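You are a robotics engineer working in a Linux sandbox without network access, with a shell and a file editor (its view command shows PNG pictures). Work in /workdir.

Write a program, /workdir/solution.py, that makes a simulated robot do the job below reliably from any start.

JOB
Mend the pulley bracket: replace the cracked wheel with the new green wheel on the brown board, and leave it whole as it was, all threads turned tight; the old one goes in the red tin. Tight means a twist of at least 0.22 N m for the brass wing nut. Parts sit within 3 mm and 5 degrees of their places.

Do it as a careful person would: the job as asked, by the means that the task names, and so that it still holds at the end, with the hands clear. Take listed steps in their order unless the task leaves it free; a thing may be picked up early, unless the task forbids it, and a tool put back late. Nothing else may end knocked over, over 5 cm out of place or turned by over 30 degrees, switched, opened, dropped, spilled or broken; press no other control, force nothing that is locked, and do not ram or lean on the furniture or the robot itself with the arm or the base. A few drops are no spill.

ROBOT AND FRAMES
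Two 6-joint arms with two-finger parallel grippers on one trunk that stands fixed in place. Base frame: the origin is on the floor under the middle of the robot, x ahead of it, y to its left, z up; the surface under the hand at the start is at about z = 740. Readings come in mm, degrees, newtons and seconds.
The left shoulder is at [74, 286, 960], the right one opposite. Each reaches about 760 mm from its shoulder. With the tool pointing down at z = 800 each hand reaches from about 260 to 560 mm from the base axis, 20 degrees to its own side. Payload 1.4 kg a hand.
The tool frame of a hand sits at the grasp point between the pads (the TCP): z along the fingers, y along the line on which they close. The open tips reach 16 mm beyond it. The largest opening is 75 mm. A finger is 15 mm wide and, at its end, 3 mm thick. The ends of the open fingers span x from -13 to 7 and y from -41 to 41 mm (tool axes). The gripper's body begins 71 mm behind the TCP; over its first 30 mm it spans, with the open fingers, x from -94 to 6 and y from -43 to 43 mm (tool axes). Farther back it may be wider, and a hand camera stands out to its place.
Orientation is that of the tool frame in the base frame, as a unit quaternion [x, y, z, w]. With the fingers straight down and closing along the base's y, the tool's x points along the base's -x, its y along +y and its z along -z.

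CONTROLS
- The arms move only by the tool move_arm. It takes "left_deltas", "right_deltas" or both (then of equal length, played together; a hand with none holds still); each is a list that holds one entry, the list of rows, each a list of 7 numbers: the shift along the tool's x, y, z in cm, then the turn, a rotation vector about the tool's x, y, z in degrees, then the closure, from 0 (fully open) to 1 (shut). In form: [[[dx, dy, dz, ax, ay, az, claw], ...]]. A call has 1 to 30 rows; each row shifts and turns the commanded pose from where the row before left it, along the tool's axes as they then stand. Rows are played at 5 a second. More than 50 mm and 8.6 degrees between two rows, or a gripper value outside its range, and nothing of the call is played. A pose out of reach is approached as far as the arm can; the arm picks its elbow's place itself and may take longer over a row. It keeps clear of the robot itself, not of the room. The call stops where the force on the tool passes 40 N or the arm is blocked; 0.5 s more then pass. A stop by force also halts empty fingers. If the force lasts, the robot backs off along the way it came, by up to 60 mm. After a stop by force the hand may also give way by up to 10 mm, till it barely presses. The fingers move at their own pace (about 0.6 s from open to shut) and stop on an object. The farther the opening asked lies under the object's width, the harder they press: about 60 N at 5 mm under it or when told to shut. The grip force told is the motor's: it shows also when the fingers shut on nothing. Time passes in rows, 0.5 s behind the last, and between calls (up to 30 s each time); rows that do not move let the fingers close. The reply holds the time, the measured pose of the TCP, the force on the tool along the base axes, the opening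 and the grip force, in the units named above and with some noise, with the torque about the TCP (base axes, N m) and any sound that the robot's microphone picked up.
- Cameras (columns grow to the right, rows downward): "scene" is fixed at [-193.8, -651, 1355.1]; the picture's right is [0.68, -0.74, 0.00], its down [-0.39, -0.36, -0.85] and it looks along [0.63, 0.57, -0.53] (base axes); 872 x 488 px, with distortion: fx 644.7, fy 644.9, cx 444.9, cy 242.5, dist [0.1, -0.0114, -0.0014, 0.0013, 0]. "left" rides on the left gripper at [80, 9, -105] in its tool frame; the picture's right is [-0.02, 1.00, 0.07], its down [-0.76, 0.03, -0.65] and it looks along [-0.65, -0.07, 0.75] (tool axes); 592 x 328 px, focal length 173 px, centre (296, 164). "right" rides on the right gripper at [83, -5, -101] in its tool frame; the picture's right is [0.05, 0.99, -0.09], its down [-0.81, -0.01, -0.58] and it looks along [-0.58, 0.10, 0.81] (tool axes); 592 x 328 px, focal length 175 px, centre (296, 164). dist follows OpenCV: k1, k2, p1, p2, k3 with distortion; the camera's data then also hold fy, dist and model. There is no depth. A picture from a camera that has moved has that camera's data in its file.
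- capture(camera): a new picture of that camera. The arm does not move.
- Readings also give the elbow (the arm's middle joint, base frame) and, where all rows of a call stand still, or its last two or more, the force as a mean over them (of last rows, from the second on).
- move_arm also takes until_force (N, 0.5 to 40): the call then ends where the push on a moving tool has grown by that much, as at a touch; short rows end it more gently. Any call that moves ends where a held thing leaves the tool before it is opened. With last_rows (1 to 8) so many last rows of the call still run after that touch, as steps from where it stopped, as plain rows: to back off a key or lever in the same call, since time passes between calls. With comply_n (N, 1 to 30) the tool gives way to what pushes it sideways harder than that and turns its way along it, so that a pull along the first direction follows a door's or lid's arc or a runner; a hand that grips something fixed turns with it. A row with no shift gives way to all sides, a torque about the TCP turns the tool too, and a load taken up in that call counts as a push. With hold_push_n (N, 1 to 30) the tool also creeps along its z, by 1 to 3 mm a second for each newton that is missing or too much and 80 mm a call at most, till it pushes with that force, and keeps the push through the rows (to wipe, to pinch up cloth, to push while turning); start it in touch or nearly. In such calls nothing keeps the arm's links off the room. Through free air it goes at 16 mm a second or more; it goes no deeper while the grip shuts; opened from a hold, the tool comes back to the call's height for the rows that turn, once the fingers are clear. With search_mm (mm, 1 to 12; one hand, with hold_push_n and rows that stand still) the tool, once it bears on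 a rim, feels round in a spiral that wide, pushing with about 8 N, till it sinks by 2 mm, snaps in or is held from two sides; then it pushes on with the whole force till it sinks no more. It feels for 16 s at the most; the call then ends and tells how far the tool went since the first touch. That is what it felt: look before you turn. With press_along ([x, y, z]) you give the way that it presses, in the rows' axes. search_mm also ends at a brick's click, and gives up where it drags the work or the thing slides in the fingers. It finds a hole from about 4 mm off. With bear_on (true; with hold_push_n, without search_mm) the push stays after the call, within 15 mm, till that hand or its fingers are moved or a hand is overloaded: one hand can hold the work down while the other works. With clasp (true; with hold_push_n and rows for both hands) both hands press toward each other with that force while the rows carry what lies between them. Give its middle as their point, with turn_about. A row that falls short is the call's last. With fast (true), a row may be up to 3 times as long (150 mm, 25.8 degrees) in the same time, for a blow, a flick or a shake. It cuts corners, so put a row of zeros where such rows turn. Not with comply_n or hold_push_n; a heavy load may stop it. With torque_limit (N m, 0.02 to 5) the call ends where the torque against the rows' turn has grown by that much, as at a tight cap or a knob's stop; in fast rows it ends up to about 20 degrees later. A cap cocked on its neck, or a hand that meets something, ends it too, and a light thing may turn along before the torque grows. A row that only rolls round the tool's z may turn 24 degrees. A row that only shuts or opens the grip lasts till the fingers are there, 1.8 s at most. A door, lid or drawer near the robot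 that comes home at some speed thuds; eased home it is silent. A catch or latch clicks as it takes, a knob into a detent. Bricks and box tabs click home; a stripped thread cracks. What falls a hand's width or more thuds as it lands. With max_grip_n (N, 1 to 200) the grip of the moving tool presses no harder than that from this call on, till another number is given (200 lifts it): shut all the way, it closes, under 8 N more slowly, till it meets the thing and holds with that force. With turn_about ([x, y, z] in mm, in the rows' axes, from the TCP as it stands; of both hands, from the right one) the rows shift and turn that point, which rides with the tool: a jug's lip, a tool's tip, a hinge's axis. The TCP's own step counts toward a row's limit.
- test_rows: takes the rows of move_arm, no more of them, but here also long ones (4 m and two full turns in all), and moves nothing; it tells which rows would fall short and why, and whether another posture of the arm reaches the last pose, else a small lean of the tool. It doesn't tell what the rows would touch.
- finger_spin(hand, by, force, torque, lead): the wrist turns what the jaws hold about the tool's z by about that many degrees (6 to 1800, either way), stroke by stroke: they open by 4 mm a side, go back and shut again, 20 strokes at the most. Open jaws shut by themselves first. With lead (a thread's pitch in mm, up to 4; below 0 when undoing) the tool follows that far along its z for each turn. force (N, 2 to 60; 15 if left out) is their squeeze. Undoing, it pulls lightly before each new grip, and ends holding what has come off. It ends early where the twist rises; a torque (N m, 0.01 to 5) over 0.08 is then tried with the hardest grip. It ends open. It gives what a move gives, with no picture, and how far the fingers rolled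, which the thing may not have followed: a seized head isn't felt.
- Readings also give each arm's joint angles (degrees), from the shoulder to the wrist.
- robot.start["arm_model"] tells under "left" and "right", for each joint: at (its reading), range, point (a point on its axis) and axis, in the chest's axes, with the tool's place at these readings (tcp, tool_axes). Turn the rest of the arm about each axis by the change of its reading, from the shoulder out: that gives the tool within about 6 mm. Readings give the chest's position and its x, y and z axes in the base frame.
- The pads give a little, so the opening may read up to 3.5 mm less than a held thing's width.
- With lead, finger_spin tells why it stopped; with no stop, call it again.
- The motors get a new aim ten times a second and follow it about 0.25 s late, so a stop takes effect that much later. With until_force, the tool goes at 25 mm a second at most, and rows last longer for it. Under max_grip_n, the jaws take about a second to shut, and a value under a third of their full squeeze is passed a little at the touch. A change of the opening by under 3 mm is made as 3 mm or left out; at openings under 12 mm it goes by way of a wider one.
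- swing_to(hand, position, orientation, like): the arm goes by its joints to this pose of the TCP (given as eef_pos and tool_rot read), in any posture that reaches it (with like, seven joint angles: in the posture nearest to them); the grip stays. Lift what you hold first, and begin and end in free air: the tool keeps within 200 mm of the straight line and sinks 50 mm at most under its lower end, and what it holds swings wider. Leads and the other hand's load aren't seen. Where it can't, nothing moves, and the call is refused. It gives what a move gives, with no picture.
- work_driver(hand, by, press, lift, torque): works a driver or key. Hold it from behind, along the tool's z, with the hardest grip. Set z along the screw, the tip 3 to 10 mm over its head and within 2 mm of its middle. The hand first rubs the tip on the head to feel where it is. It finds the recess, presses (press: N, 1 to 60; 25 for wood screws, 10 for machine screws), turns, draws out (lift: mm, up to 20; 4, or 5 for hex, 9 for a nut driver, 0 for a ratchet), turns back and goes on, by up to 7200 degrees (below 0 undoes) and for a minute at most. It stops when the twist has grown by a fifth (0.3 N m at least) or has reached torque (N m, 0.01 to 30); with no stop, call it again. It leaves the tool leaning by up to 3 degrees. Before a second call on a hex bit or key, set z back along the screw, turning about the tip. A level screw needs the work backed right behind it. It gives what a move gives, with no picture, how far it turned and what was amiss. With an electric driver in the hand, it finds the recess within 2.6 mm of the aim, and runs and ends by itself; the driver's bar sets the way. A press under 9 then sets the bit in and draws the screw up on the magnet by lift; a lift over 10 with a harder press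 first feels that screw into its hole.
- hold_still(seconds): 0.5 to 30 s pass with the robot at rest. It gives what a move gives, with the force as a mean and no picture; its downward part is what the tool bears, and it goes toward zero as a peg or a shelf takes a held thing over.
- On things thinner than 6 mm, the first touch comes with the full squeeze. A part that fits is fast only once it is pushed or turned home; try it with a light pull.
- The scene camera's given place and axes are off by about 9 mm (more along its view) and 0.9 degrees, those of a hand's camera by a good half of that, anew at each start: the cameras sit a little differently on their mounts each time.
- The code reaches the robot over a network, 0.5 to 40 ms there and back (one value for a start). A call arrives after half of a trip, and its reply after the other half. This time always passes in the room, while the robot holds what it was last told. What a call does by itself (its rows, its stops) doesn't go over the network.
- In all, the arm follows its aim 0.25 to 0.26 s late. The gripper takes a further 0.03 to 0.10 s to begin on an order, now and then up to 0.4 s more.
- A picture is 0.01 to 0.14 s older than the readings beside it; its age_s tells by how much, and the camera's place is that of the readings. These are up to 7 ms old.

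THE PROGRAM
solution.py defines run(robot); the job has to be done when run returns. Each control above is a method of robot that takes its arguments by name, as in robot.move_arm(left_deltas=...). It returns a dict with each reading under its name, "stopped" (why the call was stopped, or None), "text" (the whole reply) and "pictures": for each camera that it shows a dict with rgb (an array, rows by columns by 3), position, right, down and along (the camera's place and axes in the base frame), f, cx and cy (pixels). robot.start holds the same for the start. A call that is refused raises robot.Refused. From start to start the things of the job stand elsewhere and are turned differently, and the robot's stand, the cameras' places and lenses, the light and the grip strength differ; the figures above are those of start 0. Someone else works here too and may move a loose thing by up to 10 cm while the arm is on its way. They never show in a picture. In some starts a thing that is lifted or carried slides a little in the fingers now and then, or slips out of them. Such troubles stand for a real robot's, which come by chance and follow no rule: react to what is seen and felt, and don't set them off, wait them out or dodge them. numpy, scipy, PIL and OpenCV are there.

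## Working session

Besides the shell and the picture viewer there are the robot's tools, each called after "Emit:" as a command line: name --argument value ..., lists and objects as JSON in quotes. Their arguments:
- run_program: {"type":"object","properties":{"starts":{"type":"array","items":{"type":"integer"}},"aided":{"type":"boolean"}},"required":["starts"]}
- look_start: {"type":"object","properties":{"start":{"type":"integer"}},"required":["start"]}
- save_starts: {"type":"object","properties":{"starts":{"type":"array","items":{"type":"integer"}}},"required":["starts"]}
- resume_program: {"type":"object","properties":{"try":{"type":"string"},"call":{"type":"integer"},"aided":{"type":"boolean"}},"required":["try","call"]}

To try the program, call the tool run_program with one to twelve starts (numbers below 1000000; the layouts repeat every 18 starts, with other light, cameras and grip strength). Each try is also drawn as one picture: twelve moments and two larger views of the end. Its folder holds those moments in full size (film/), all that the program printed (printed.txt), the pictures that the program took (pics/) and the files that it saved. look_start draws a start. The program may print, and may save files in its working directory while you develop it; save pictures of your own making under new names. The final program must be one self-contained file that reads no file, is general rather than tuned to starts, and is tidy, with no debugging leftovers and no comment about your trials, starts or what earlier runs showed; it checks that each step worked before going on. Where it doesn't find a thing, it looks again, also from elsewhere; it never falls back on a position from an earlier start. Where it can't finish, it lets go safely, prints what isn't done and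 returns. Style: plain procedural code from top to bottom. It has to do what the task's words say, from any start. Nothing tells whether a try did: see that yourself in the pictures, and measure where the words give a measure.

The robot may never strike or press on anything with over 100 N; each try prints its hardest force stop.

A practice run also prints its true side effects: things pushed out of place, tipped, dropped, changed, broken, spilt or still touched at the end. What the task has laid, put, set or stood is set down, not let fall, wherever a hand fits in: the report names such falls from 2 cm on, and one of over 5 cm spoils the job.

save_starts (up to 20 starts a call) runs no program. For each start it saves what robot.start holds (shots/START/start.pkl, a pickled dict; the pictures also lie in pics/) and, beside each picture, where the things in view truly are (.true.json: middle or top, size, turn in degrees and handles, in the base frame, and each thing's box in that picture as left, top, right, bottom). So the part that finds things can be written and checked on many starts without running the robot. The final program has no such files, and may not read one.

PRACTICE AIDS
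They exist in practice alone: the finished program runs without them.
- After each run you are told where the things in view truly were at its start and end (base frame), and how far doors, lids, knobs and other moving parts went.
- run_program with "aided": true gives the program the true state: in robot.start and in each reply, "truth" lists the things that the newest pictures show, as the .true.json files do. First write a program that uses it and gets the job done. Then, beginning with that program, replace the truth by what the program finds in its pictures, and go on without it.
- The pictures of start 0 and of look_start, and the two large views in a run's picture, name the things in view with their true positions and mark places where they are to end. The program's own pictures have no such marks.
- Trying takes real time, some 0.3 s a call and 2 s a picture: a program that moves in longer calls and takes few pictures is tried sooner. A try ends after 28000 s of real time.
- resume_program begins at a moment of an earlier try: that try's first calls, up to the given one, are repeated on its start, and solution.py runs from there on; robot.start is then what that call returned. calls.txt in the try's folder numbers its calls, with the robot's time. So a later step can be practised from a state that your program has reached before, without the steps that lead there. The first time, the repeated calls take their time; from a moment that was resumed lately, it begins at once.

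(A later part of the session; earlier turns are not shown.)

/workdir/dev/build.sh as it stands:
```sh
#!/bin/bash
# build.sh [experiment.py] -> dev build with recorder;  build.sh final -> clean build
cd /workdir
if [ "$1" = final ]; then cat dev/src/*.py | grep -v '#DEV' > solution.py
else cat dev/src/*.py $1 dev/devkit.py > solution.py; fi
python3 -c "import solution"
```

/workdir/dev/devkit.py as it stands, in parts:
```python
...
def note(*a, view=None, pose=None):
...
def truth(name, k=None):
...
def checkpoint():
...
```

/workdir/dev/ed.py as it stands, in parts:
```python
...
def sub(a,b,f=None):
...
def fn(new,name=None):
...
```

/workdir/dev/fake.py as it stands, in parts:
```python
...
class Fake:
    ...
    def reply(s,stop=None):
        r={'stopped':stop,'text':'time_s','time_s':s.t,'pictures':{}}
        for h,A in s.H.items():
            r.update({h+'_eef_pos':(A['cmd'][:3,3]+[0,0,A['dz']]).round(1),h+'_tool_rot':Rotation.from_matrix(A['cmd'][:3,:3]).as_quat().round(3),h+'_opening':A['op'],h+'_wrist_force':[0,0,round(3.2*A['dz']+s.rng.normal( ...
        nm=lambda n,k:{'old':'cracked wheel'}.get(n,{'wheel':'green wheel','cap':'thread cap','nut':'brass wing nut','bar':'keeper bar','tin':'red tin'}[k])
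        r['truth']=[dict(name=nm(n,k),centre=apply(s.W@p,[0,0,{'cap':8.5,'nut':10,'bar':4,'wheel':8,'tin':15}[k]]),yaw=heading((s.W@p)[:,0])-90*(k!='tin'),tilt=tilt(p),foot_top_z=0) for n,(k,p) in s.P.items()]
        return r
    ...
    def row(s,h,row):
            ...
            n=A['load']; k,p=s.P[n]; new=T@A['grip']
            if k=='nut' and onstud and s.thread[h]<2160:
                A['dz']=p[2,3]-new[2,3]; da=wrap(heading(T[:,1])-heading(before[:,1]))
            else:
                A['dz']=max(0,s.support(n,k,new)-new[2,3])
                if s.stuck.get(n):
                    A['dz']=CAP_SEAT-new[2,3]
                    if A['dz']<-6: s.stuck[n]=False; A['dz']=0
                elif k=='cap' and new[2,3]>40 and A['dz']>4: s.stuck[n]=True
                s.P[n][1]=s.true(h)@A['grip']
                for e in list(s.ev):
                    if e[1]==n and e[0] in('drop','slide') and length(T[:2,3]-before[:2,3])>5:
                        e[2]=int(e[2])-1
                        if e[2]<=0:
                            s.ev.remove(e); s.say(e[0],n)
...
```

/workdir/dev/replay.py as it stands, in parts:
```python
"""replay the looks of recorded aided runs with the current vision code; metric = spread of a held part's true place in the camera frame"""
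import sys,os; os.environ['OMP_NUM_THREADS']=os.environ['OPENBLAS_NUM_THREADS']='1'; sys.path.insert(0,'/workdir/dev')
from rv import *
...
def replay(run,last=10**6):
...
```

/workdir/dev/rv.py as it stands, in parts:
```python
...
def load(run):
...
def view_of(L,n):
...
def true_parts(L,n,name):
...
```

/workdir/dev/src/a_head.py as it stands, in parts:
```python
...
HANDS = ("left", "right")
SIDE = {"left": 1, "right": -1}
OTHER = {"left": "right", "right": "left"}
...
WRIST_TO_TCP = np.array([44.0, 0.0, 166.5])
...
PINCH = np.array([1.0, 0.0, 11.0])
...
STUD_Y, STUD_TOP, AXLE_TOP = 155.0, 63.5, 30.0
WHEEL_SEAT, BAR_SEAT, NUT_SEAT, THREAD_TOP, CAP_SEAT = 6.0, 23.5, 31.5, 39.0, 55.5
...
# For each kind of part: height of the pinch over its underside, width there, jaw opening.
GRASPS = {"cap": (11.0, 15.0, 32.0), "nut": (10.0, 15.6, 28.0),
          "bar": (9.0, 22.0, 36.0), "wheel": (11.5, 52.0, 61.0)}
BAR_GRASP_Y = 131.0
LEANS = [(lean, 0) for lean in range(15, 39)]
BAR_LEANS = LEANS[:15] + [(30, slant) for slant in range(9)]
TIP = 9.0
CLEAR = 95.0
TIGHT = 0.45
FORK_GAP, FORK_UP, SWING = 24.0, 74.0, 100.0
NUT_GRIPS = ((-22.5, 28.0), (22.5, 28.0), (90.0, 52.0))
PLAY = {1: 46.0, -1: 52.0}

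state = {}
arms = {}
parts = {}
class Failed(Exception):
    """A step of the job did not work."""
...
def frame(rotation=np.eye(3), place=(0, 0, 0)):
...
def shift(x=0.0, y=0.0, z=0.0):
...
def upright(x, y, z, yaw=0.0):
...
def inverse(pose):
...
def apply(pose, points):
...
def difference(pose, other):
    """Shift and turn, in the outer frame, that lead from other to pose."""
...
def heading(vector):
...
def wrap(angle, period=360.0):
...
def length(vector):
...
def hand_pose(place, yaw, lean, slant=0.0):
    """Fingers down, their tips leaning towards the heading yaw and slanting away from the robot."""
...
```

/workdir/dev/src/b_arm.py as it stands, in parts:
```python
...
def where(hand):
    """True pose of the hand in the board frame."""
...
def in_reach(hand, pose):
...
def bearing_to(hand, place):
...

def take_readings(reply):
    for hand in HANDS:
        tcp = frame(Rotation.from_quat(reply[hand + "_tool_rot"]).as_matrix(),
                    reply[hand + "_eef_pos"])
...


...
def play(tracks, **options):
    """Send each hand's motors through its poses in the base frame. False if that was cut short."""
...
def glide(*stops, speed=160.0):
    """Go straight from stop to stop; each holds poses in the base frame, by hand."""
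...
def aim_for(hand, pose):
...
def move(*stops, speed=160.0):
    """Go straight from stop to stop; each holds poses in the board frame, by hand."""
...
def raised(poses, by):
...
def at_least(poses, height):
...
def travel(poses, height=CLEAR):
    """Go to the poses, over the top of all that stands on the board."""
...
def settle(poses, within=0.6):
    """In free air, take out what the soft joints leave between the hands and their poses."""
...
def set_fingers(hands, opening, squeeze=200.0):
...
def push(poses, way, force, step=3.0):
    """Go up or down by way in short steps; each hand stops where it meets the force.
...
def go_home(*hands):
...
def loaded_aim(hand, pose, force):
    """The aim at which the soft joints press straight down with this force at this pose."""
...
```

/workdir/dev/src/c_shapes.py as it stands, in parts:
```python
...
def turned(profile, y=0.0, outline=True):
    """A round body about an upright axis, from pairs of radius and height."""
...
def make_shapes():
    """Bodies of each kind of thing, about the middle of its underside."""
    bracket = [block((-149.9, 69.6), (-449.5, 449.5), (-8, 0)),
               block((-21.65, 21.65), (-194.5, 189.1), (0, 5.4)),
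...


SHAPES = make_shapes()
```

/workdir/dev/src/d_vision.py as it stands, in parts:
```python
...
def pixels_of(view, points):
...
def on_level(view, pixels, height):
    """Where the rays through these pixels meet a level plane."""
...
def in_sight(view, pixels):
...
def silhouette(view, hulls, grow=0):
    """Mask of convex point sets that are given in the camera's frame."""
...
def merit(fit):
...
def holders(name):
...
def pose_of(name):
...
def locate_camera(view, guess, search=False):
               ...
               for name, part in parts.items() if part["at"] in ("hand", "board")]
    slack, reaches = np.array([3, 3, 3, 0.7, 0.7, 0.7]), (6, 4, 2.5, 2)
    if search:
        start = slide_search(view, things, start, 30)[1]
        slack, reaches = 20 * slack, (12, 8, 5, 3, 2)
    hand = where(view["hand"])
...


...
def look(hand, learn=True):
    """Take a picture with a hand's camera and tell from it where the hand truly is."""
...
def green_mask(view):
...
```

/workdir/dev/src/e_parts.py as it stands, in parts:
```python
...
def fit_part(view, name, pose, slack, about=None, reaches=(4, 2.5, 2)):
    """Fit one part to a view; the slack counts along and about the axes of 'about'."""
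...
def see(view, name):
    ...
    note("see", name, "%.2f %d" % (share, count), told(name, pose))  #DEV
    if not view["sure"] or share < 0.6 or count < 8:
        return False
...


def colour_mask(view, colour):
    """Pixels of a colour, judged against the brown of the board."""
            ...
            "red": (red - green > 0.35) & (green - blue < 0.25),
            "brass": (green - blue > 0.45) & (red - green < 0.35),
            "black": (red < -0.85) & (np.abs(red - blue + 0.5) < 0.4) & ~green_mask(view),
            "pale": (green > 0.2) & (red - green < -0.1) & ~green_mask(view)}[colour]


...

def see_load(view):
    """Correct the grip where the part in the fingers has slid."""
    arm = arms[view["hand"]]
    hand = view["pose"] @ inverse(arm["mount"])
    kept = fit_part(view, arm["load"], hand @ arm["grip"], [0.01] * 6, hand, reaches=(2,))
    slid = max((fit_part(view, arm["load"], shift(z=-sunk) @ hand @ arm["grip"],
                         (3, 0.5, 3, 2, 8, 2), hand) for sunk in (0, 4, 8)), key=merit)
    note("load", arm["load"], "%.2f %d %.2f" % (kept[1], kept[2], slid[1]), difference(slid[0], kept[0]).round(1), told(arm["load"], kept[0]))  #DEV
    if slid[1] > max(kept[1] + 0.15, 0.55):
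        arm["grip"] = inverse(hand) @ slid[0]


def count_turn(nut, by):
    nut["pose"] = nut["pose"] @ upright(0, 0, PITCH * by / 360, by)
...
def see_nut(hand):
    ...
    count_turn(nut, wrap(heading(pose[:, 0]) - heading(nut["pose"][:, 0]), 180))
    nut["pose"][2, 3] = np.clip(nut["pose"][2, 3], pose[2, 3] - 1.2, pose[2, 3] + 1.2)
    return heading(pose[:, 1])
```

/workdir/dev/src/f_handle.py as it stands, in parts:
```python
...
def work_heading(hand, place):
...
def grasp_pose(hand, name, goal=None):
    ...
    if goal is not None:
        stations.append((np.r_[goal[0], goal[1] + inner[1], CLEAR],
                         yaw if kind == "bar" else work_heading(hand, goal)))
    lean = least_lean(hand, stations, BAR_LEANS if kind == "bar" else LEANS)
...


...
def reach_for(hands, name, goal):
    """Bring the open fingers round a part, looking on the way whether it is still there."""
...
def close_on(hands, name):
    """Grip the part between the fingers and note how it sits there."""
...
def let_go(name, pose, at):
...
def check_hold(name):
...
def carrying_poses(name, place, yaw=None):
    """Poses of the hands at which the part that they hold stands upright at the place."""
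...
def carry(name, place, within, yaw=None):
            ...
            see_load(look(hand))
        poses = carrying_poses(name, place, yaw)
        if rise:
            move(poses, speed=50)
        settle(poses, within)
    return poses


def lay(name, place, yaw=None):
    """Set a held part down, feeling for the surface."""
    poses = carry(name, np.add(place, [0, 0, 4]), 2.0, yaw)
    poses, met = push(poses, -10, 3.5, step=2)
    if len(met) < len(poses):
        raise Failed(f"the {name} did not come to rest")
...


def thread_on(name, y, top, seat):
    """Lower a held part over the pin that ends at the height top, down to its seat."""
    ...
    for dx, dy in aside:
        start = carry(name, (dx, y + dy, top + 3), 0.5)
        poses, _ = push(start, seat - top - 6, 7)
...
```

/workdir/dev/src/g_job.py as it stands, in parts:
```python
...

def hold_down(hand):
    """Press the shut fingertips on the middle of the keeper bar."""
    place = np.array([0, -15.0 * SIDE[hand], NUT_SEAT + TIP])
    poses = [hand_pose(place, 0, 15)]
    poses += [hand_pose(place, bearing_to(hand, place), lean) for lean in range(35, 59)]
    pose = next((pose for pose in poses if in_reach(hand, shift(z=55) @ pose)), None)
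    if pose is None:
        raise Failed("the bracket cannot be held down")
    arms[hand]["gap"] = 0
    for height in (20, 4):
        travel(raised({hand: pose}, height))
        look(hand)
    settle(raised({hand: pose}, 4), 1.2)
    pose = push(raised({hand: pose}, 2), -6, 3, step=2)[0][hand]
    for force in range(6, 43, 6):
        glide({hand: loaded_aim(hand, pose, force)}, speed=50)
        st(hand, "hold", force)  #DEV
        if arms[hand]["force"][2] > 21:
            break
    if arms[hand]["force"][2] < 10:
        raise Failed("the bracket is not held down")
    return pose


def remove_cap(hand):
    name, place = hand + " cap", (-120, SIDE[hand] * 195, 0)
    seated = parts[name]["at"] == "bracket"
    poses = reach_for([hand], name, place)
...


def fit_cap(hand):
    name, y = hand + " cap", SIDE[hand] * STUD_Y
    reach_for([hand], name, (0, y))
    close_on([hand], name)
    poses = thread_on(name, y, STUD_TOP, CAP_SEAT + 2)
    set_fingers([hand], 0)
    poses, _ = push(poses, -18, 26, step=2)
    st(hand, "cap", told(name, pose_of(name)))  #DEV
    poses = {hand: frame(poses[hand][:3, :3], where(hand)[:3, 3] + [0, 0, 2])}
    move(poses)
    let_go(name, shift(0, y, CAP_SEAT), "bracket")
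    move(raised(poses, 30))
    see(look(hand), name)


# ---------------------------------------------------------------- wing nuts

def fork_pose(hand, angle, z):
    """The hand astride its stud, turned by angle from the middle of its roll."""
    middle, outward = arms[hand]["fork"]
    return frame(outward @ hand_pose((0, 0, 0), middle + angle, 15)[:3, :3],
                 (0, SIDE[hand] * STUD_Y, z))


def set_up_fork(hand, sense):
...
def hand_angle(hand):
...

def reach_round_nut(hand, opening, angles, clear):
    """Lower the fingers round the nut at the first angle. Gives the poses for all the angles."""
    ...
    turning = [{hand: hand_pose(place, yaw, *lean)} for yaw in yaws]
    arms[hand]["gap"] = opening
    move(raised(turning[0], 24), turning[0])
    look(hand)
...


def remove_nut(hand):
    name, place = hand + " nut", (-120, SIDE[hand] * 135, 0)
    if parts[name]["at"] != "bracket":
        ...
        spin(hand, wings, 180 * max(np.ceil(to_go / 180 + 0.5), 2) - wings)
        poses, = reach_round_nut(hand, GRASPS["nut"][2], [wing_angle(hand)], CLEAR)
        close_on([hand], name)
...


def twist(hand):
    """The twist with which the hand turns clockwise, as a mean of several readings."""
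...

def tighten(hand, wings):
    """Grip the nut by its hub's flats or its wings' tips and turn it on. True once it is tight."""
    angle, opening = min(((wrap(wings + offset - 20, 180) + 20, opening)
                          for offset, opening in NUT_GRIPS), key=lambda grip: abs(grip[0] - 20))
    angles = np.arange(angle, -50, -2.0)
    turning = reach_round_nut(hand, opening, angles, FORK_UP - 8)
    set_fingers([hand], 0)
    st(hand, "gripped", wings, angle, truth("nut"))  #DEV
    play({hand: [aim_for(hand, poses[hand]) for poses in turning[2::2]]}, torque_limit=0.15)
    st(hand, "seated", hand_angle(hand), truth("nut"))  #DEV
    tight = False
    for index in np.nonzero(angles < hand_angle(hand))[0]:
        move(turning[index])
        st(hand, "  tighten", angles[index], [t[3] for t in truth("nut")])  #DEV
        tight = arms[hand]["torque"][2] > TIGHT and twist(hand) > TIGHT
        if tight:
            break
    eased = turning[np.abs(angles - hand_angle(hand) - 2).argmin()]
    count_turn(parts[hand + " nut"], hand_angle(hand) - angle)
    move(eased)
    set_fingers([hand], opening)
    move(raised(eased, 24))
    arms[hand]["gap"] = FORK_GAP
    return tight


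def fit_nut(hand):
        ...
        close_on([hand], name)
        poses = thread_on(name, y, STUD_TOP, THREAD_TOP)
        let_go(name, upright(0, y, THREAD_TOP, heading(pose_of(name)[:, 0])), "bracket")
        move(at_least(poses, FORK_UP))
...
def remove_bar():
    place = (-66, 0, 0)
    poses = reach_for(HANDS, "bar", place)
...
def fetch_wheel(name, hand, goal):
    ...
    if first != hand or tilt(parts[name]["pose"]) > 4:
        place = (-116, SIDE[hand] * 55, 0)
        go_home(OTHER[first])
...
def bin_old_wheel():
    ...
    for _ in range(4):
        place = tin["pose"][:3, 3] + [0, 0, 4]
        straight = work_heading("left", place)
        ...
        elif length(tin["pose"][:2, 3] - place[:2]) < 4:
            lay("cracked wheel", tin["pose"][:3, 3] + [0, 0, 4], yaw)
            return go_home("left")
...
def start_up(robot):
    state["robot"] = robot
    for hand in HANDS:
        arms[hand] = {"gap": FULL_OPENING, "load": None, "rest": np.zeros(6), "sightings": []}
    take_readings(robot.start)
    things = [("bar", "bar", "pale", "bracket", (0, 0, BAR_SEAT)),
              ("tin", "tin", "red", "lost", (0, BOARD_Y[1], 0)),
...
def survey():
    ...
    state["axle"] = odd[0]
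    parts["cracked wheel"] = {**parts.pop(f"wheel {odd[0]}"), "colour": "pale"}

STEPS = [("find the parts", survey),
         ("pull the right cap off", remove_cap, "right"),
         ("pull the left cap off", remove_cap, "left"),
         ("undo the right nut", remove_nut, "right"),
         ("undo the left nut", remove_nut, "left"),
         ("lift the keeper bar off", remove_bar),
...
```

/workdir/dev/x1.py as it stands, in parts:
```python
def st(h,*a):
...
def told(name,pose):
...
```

```bash
cd /workdir
python3 - <<'E'
import sys; sys.path.insert(0,'/workdir/dev')
from ed import *
sub("(-449.5, 449.5), (-8, 0))","(-449.5, 449.5), (-7.5, 0))")
sub("np.array([3, 3, 3, 0.7, 0.7, 0.7]), (6, 4, 2.5, 2)","(1, 1.5, 0.7, 0.2, 0.2, 0.2), (6, 4, 2.5, 2)")
sub("20 * slack, (12, 8, 5, 3, 2)","(60, 60, 60, 14, 14, 14), (12, 8, 5, 3, 2)")
sub("for slant in range(9)]","for slant in range(13)]")
sub("NUT_GRIPS = ((-22.5, 28.0), (22.5, 28.0), (90.0, 52.0))\n","HUB_FLAT = -22.5\n")
sub('''def take_readings(reply):
''','''def take_readings(reply):
    state["snaps"] += "snap" in reply["text"]
''')
sub('''    state["robot"] = robot
''','''    state.update(robot=robot, snaps=0)
''')
fn('''
def hold_down(hand):
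    """Press the shut fingertips on the middle of the keeper bar, clear of the other wrist."""
    places = [(0, SIDE[hand] * y, NUT_SEAT + TIP) for y in range(-15, 50, 5)]
    poses = [hand_pose(place, 0 if lean == 15 else bearing_to(hand, place), lean)
             for place in places for lean in (15, *range(35, 59, 2))]
    wrist = -WRIST_TO_TCP - PINCH
    other = apply(arms[OTHER[hand]]["read"], wrist)
    pose = next((pose for pose in poses if in_reach(hand, shift(z=55) @ pose)
                 and length((apply(aim_for(hand, pose), wrist) - other)[:2]) > 152), None)
    if pose is None:
        raise Failed("the bracket cannot be held down")
    arms[hand]["gap"] = 0
    for height in (20, 4):
        travel(raised({hand: pose}, height))
        look(hand)
    settle(raised({hand: pose}, 4), 1.2)
    pose = push(raised({hand: pose}, 2), -6, 3, step=2)[0][hand]
    for force in range(6, 43, 6):
        glide({hand: loaded_aim(hand, pose, force)}, speed=50)
        if arms[hand]["force"][2] > 21:
            break
    st(hand, "hold", force)  #DEV
    if arms[hand]["force"][2] < 10:
        raise Failed("the bracket is not held down")
    return pose
''')
fn('''
def fit_cap(hand):
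    name, y = hand + " cap", SIDE[hand] * STUD_Y
    on_stud, snaps = parts[name]["at"] == "bracket", state["snaps"]
    poses = reach_for([hand], name, (0, y))
    close_on([hand], name)
    if not on_stud:
        poses = thread_on(name, y, STUD_TOP, CAP_SEAT + 2)
    set_fingers([hand], 0)
    for _ in range(20):
        if state["snaps"] > snaps or arms[hand]["force"][2] > 33:
            break
        poses = raised(poses, -2)
        move(poses)
        st(hand, "  cap", told(name, pose_of(name)))  #DEV
    poses = {hand: frame(poses[hand][:3, :3], where(hand)[:3, 3] + [0, 0, 2])}
    move(poses)
    let_go(name, shift(0, y, CAP_SEAT), "bracket")
    move(raised(poses, 30))
    pose, share, _ = fit_part(look(hand), name, shift(0, y, CAP_SEAT), (0.2, 0.2, 4, 0.5, 0.5, 1))
    note("capped", share, told(name, pose))  #DEV
    if state["snaps"] == snaps and (share < 0.6 or pose[2, 3] > CAP_SEAT + 0.7):
        raise Failed(f"the {name} did not snap home")
''')
fn('''
def tighten(hand, wings):
    """Grip the nut's hub and turn it on, as far as the wrist goes. True once it is tight."""
    first = wrap(wings + HUB_FLAT - 15, 180) + 15
    angles = np.arange(first, max(first - 75, -90), -2.0)
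    turning = reach_round_nut(hand, angles, FORK_UP - 8)
    set_fingers([hand], 0)
    st(hand, "gripped", wings, first, truth("nut"))  #DEV
    play({hand: [aim_for(hand, poses[hand]) for poses in turning[1::2]]}, torque_limit=0.15)
    tight = False
    for index in np.nonzero(angles < hand_angle(hand))[0]:
        move(turning[index])
        st(hand, "  tighten", angles[index], [t[3] for t in truth("nut")])  #DEV
        tight = arms[hand]["torque"][2] > TIGHT and twist(hand) > TIGHT
        if tight:
            break
    eased = turning[np.abs(angles - hand_angle(hand) - 1).argmin()]
    count_turn(parts[hand + " nut"], hand_angle(hand) - first)
    move(eased)
    set_fingers([hand], FORK_GAP)
    move(raised(eased, 24))
    return tight
''')
sub("def reach_round_nut(hand, opening, angles, clear):","def reach_round_nut(hand, angles, clear):")
sub('''    arms[hand]["gap"] = opening
    move(raised(turning[0]''','''    move(raised(turning[0]''')
sub('reach_round_nut(hand, GRASPS["nut"][2], [wing','reach_round_nut(hand, [wing')
sub('"nut": (10.0, 15.6, 28.0)','"nut": (10.0, 15.6, 26.0)')
sub('''        poses = thread_on(name, y, STUD_TOP, THREAD_TOP)
''','''        poses = thread_on(name, y, STUD_TOP, THREAD_TOP, bearing_to(hand, (0, y)) - HUB_FLAT)
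''')
sub("def thread_on(name, y, top, seat):","def thread_on(name, y, top, seat, yaw=None):")
sub("(dx, y + dy, top + 3), 0.5)","(dx, y + dy, top + 3), 0.5, yaw)")
sub('''        stations.append((np.r_[goal[0], goal[1] + inner[1], CLEAR],
                         yaw if kind == "bar" else work_heading(hand, goal)))''','''        there = yaw if kind == "bar" else work_heading(hand, goal) - HUB_FLAT * (kind == "nut")
        stations.append((np.r_[goal[0], goal[1] + inner[1], CLEAR], there))''')
sub('place = tin["pose"][:3, 3] + [0, 0, 4]','place = tin["pose"][:3, 3] + [0, 0, 1]')
sub('tin["pose"][:3, 3] + [0, 0, 4], yaw)','tin["pose"][:3, 3] + [0, 0, 1], yaw)')
sub('''    if not view["sure"] or share < 0.6 or count < 8:''','''    if not view["sure"] or share < (0.3 if part["kind"] == "cap" else 0.55) or count < 8:''')
fn('''
def see_load(view):
    """Correct the grip where the part in the fingers has slid."""
    arm = arms[view["hand"]]
    hand = view["pose"] @ inverse(arm["mount"])
    about = upright(*hand[:3, 3], heading(hand[:, 1]) - 90)
    kept = fit_part(view, arm["load"], hand @ arm["grip"], [0.01] * 6, about, reaches=(2,))
    slid = max((fit_part(view, arm["load"], shift(z=-sunk) @ hand @ arm["grip"],
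                         (0.7, 0.5, 4, 1, 3, 2), about) for sunk in (0, 4, 8)), key=merit)
    note("load", arm["load"], "%.2f %d %.2f" % (kept[1], kept[2], slid[1]), difference(slid[0], kept[0]).round(1), told(arm["load"], kept[0]))  #DEV
    if slid[1] > max(kept[1] + 0.3, 0.55):
        arm["grip"] = inverse(hand) @ slid[0]
''')
fn('''
def carry(name, place, yaw=None):
    """Bring a held part over a place in free air, and true it up by eye."""
    travel(raised(carrying_poses(name, place, yaw), 10))
    for rise in (10, 0):
        check_hold(name)
        for hand in holders(name):
            see_load(look(hand))
        poses = carrying_poses(name, place, yaw)
        if rise:
            move(poses, speed=50)
        settle(poses, 0.5)
    return poses
''')
sub("(dx, y + dy, top + 3), 0.5, yaw)","(dx, y + dy, top + 3), yaw)")
sub('''    poses = carry(name, np.add(place, [0, 0, 4]), 2.0, yaw)
    poses, met = push(poses, -10, 3.5, step=2)
''','''    poses = carrying_poses(name, place, yaw)
    travel(raised(poses, 14))
    check_hold(name)
    for hand in poses:
        look(hand)
    note("lay", name, told(name, pose_of(name)))  #DEV
    move(raised(poses, 5), speed=50)
    poses, met = push(raised(poses, 5), -12, 3.5, step=2)
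    check_hold(name)
''')
sub("pose[2, 3] - 1.2, pose[2, 3] + 1.2)","pose[2, 3] - 1.5, pose[2, 3] + 2.0)")
s=open('/workdir/dev/src/g_job.py').read().rstrip('\n')+'''


def recover():
    """After a mishap: set down what is still held, and take both hands clear."""
    for hand in HANDS:
        name = arms[hand]["load"]
        if name is not None:
            try:
                check_hold(name)
                lay(name, resting_place(name, hand))
            except Failed:
                if holders(name):
                    let_go(name, pose_of(name), "lost")
    move(at_least({hand: where(hand) for hand in HANDS}, CLEAR), speed=60)
    go_home(*HANDS)


def attempt(step, *arguments):
    """Run a step. Gives None, or what went wrong."""
    try:
        step(*arguments)
    except (Failed, state["robot"].Refused) as trouble:
        note("!!TROUBLE", trouble)  #DEV
        return trouble
    return None


def run(robot):
    start_up(robot)
    for index, (title, *step) in enumerate(STEPS):
        note("=====", title)  #DEV
        for _ in range(4):
            trouble = attempt(*step)
            if trouble is None:
                break
            if index:
                attempt(recover)
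        else:
            print(f"Gave up because {trouble}.")
            print("Not done:", ", ".join(title for title, *_ in STEPS[index:]))
            return
        checkpoint()  #DEV
    attempt(go_home, *HANDS)
'''
open('/workdir/dev/src/g_job.py','w').write(s)
sub('''def lay(name, place, yaw=None):''','''def resting_place(name, hand):
    """Where on the board a part is kept while it is off the bracket."""
    x, y = RESTING_PLACES[parts[name]["kind"]]
    return x, SIDE[hand] * y, 0


def lay(name, place, yaw=None):''')
sub('BAR_GRASP_Y = 131.0\n','BAR_GRASP_Y = 131.0\nRESTING_PLACES = {"cap": (-120, 195), "nut": (-120, 135), "bar": (-66, 0), "wheel": (-116, 55)}\n')
sub('hand + " cap", (-120, SIDE[hand] * 195, 0)','hand + " cap", resting_place(hand + " cap", hand)')
sub('hand + " nut", (-120, SIDE[hand] * 135, 0)','hand + " nut", resting_place(hand + " nut", hand)')
sub('place = (-66, 0, 0)','place = resting_place("bar", "left")')
sub('place = (-116, SIDE[hand] * 55, 0)','place = resting_place(name, hand)')
E
sed -i "s|elif k=='cap' and new\[2,3\]>40 and A\['dz'\]>4: s.stuck\[n\]=True|elif k=='cap' and new[2,3]>40 and A['dz']>4: s.stuck[n]=True; s.snap=1|; s|'text':'time_s','time_s'|'text':'heard: snap' if s.__dict__.pop('snap',0) else 'time_s','time_s'|" dev/fake.py
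dev/build.sh dev/x1.py && dev/fk 1 6 0 13
cat > tmp/n2.py <<'E'
import sys,re; sys.path.insert(0,'/workdir/dev')
from rv import *
np.set_printoptions(precision=2,suppress=True,linewidth=200)
out=[]
for run in '016_start1 016_start3 016_start10 016_start14 016_start8'.split():
    L=load(run); last=None
    for l in open(L['dir']+'/log.txt'):
        if '] nut ' not in l: continue
        n=int(l[1:].split()[0]); v=view_of(L,n); s=SIDE[v['hand']]
        c,yaw,_=min(true_parts(L,n,'nut'),key=lambda t:length(t[0]-[0,s*155,42]))
        if last is not None and abs(last-yaw)<3: continue
        last=yaw; parts.clear(); parts.update({str(i):dict(kind=k,pose=p,at='bracket') for i,(k,p) in enumerate(v['things']) if k not in('bracket','nut')}); parts['n']=dict(kind='nut',at='bracket')
        for h in HANDS: arms[h]={'load':None}
        fits=[fit_part(v,'n',upright(0,s*155,z,y),(0.3,0.3,3,0.5,0.5,15)) for z in np.linspace(31.5,39,3) for y in range(0,180,20)]
        m=colour_mask(v,'brass'); back=inverse(v['pose']); zone=silhouette(v,[apply(back,turned([(24,28),(24,62)],s*155)['corners'])])&~silhouette(v,[apply(back,turned([(4,40),(4,63.5)],s*155)['corners'])])&~v['hidden']
        def iou(p):
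            a=silhouette(v,[apply(back@p,b['corners']) for b in SHAPES['nut']])&zone; b=m&zone
            return (a&b).sum()/(a|b).sum()
        a=max(fits,key=merit); b=max(fits,key=lambda f:merit(f)*iou(f[0])**6)
        out.append([a[1],wrap(heading(a[0][:,0])-yaw,180),a[0][2,3]+10-c[2],iou(a[0]),wrap(heading(b[0][:,0])-yaw,180),b[0][2,3]+10-c[2],iou(b[0])])
O=np.array(out); print(len(O),O.mean(0),O.min(0),O.max(0),O[(np.abs(O[:,[1,4]])>3).any(1)],sep='\n')
E
python3 tmp/n2.py
```

```text
1 t 586 [414 566s] ===== push the left cap on thread [-14, -13] caps [True, True]
6 t 583 [415 564s] ===== push the left cap on thread [-16, -13] caps [True, True]
0 t 588 [417 569s] ===== push the left cap on thread [-16, -15] caps [True, True]
13 t 568 [397 549s] ===== push the left cap on thread [-13, -16] caps [True, True]
57
[ 0.84 -1.41 -0.3   0.5  -1.38 -0.27  0.51]
[  0.61 -22.08  -1.55   0.13 -20.67  -1.55   0.13]
[ 0.97 10.84  0.71  0.82 18.81  0.94  0.83]
[[  0.76  -0.71  -0.02   0.4   18.81  -0.1    0.47]
 [  0.7  -12.8    0.54   0.54 -12.8    0.54   0.54]
 [  0.75 -10.92  -0.19   0.47 -10.92  -0.19   0.47]
 [  0.9    6.78  -0.25   0.54   6.78  -0.25   0.54]
 [  0.77   0.45  -0.58   0.32 -17.14  -0.41   0.44]
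 [  0.81  10.84   0.34   0.33  10.84   0.34   0.33]
 [  0.8  -12.59  -0.64   0.39 -12.59  -0.64   0.39]
 [  0.85 -11.79  -1.23   0.42 -11.79  -1.23   0.42]
 [  0.61 -22.08  -0.46   0.39 -12.05  -0.77   0.53]
 [  0.73 -12.6   -0.44   0.33 -12.6   -0.44   0.33]
 [  0.86   0.29  -0.07   0.37 -20.67   0.02   0.45]
 [  0.74 -12.35  -0.57   0.6  -12.45   0.94   0.63]
 [  0.87  -0.82  -0.27   0.34  10.2    0.13   0.4 ]]
```

```bash
cd /workdir && cat > tmp/c1.py <<'E'
import sys; sys.path.insert(0,'/workdir/dev')
from rv import *
np.set_printoptions(precision=2,suppress=True,linewidth=200)
from collections import defaultdict
D=defaultdict(list); rng=np.random.default_rng(0); BM=[]
for run in '016_start1 016_start3 016_start10 016_start14 016_start8 015_start5 016_start6'.split():
    L=load(run)
    for n in list(L['V'])[2:]:
        if run.endswith('8') and n>440: break
        v=view_of(L,n); back=inverse(v['pose']); parts.clear()
        sh=np.log(cv2.GaussianBlur(v['rgb'],(0,0),0.8)+8); g=np.mgrid[-140:-30:10,-440:440:10,0:1].reshape(3,-1).T; px=pixels_of(v,g); x,y=px[in_sight(v,px)].astype(int).T
        if len(x)<20: continue
        b=np.median(sh[y,x],axis=0); BM.append([b[0],b[0]-b[1],b[1]-b[2]]); sh=sh-b
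        T=[]
        try:
          for nm,k,hz in(('nut','nut',10),('cap','cap',8.5),('keeper','bar',4),('cracked','wheel',8),('green wheel','wheel',8),('red tin','tin',15)):
            T+=[(nm,k,upright(c[0],c[1],c[2]-hz,yaw-90*(k=='tin'))) for c,yaw,t in true_parts(L,n,nm)]
        except Exception: continue
        M=[silhouette(v,[apply(back@p,B['corners']) for B in SHAPES[k]]) for _,k,p in T]; br=silhouette(v,[apply(back,B['corners']) for B in SHAPES['bracket'][1:]],2)
        st=silhouette(v,[apply(back,turned([(4,40),(4,63.5)],s*155)['corners']) for s in(-1,1)])
        def add(nm,m,k=60):
            p=sh[(m>0)&(v['hidden']==0)]
            if len(p)>10: D[nm].append(p[rng.integers(0,len(p),k)])
        for i,(nm,k,p) in enumerate(T):
            if length(p[:3,3]-v['pose'][:3,3])<230:
                add(nm,cv2.erode(M[i]&(sum(M)==1)&(st==0),np.ones((3,3))))
                if k=='cap' and p[2,3]<2: add('by cap',cv2.dilate(M[i],np.ones((11,11)))-cv2.dilate(M[i],np.ones((5,5))))
        G=on_level(v,np.dstack(np.meshgrid(np.arange(592),np.arange(328))),0).reshape(328,592,3); free=(cv2.dilate((sum(M)+br).astype('u1'),np.ones((5,5)))==0)
        add('board',free&(G[...,0]>-145)&(G[...,0]<60)&(np.abs(G[...,1])<440)); add('table',free&(G[...,0]>-230)&(G[...,0]<-165)&(np.abs(G[...,1])<440))
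print(np.percentile(BM,[0,5,50,95,100],axis=0).T)
for k,p in D.items():
    p=np.vstack(p); print('%-12s'%k,*['%s %s'%(n,np.percentile(f,[3,15,50,85,97])) for n,f in(('R',p[:,0]),('R-G',p[:,0]-p[:,1]),('G-B',p[:,1]-p[:,2]))])
E
python3 tmp/c1.py | sed 's/  */ /g'
```

```text
[[ 4.65 4.8 4.98 5.11 5.21]
 [ 0.15 0.21 0.28 0.39 0.52]
 [-0.01 0.02 0.15 0.31 0.33]]
cap R [-1.95 -1.68 -1.21 -0.72 -0.43] R-G [-0.3 -0.25 -0.16 -0.06 0.02] G-B [-0.31 -0.23 -0.12 -0.01 0.05]
board R [-0.54 -0.24 -0.01 0.08 0.18] R-G [-0.08 -0.03 0. 0.05 0.11] G-B [-0.07 -0.04 0. 0.07 0.14]
table R [0.04 0.13 0.25 0.39 0.5 ] R-G [-0.23 -0.2 -0.14 -0.07 -0.02] G-B [-0.18 -0.14 -0.06 0.04 0.11]
nut R [-1. -0.63 -0.27 0.07 0.29] R-G [-0.13 -0.04 0.06 0.25 0.4 ] G-B [0.11 0.35 0.65 0.99 1.33]
green wheel R [-1.81 -1.39 -0.88 -0.54 -0.32] R-G [-1.09 -0.97 -0.8 -0.57 -0.33] G-B [-0.1 0.04 0.15 0.27 0.36]
cracked R [-0.96 -0.45 -0.11 0.3 0.41] R-G [-0.29 -0.24 -0.16 -0.07 -0.01] G-B [-0.08 -0. 0.16 0.28 0.35]
keeper R [-0.33 -0.01 0.29 0.48 0.59] R-G [-0.37 -0.3 -0.26 -0.19 -0.09] G-B [-0.28 -0.24 -0.17 -0.1 -0.03]
by cap R [-0.94 -0.58 -0.14 0. 0.1 ] R-G [-0.07 -0.03 0.02 0.07 0.12] G-B [-0.08 -0.04 0.02 0.08 0.14]
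red tin R [-1.04 -0.58 -0.18 0.15 0.34] R-G [0.3 0.5 0.73 0.92 1.07] G-B [-0.2 -0.15 -0.07 0.07 0.16]
```

```bash
cd /workdir && python3 - <<'E'
import sys; sys.path.insert(0,'/workdir/dev')
from ed import *
sub('''            "brass": (green - blue > 0.45) & (red - green < 0.35),
            "black": (red < -0.85) & (np.abs(red - blue + 0.5) < 0.4) & ~green_mask(view),
            "pale": (green > 0.2) & (red - green < -0.1) & ~green_mask(view)}[colour]''',
'''            "brass": (green - blue > 0.32) & (red - green > -0.15),
            "black": (red + 2.5 * (red - blue) < -1.2) & (red < -0.35) & (red - green > -0.4),
            "cream": (2 * green - red - blue > 0.18) & (np.abs(red - green + 0.2) < 0.17),
            "steel": (red - blue < -0.25) & (red > -0.2) & (green - blue < 0)}[colour]''')
sub('("bar", "bar", "pale"','("bar", "bar", "steel"'); sub('"colour": "pale"','"colour": "cream"')
E
dev/build.sh dev/x1.py; python3 tmp/n2.py
```

```text
57
[ 0.84 -1.41 -0.3   0.62 -1.28 -0.28  0.64]
[  0.61 -22.08  -1.55   0.06 -20.67  -1.55   0.06]
[ 0.97 10.84  0.71  0.86 18.81  0.94  0.86]
[[  0.76  -0.71  -0.02   0.47  18.81  -0.1    0.55]
 [  0.8   -0.98   0.02   0.55 -19.1    0.16   0.59]
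 [  0.7  -12.8    0.54   0.59  11.01  -0.27   0.68]
 [  0.75 -10.92  -0.19   0.54 -10.92  -0.19   0.54]
 [  0.9    6.78  -0.25   0.61   6.78  -0.25   0.61]
 [  0.77   0.45  -0.58   0.46 -17.14  -0.41   0.59]
 [  0.81  10.84   0.34   0.47  10.84   0.34   0.47]
 [  0.8  -12.59  -0.64   0.54 -12.59  -0.64   0.54]
 [  0.85 -11.79  -1.23   0.59 -11.79  -1.23   0.59]
 [  0.61 -22.08  -0.46   0.44 -12.05  -0.77   0.6 ]
 [  0.73 -12.6   -0.44   0.49 -12.6   -0.44   0.49]
 [  0.86   0.29  -0.07   0.47 -20.67   0.02   0.57]
 [  0.74 -12.35  -0.57   0.64 -12.45   0.94   0.66]
 [  0.87  -0.82  -0.27   0.42  10.2    0.13   0.5 ]]
```

```bash
cd /workdir && wc -l dev/src/* && cat dev/build.sh dev/x1.py
```

```text
  125 dev/src/a_head.py
  235 dev/src/b_arm.py
   62 dev/src/c_shapes.py
  369 dev/src/d_vision.py
  162 dev/src/e_parts.py
  153 dev/src/f_handle.py
  387 dev/src/g_job.py
 1493 total
#!/bin/bash
# build.sh [experiment.py] -> dev build with recorder;  build.sh final -> clean build
cd /workdir
if [ "$1" = final ]; then cat dev/src/*.py | grep -v '#DEV' > solution.py
else cat dev/src/*.py $1 dev/devkit.py > solution.py; fi
python3 -c "import solution"
def st(h,*a):
    A=arms[h]; note(*a,'at',where(h)[:3,3].round(1),'dq',(joints_for(h,A['aim'])-joints_for(h,A['read']))[3:].round(1),'F',A['force'],A['torque'][2],'op',A['opening'])
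def told(name,pose):
    k=parts[name]['kind']; key={'new wheel':'green wheel','cracked wheel':'cracked','bar':'keeper','tin':'red tin'}.get(name,k)
    c=apply(pose,[0,0,{'cap':8.5,'nut':10,'bar':4,'wheel':8,'tin':15}[k]]); s='%s y%.0f t%.0f'%(pose[:3,3].round(1),heading(pose[:,0]),tilt(pose))
    T=truth(key)
    if T:
        t=min(T,key=lambda t:length(t[:3]-c)); s+=' err %s %.0f T%d'%((c-t[:3]).round(1),wrap(heading(pose[:,0])-t[3]+90*(k=='tin'),180)*(k in('nut','bar','tin')),t[4])
    return s
```

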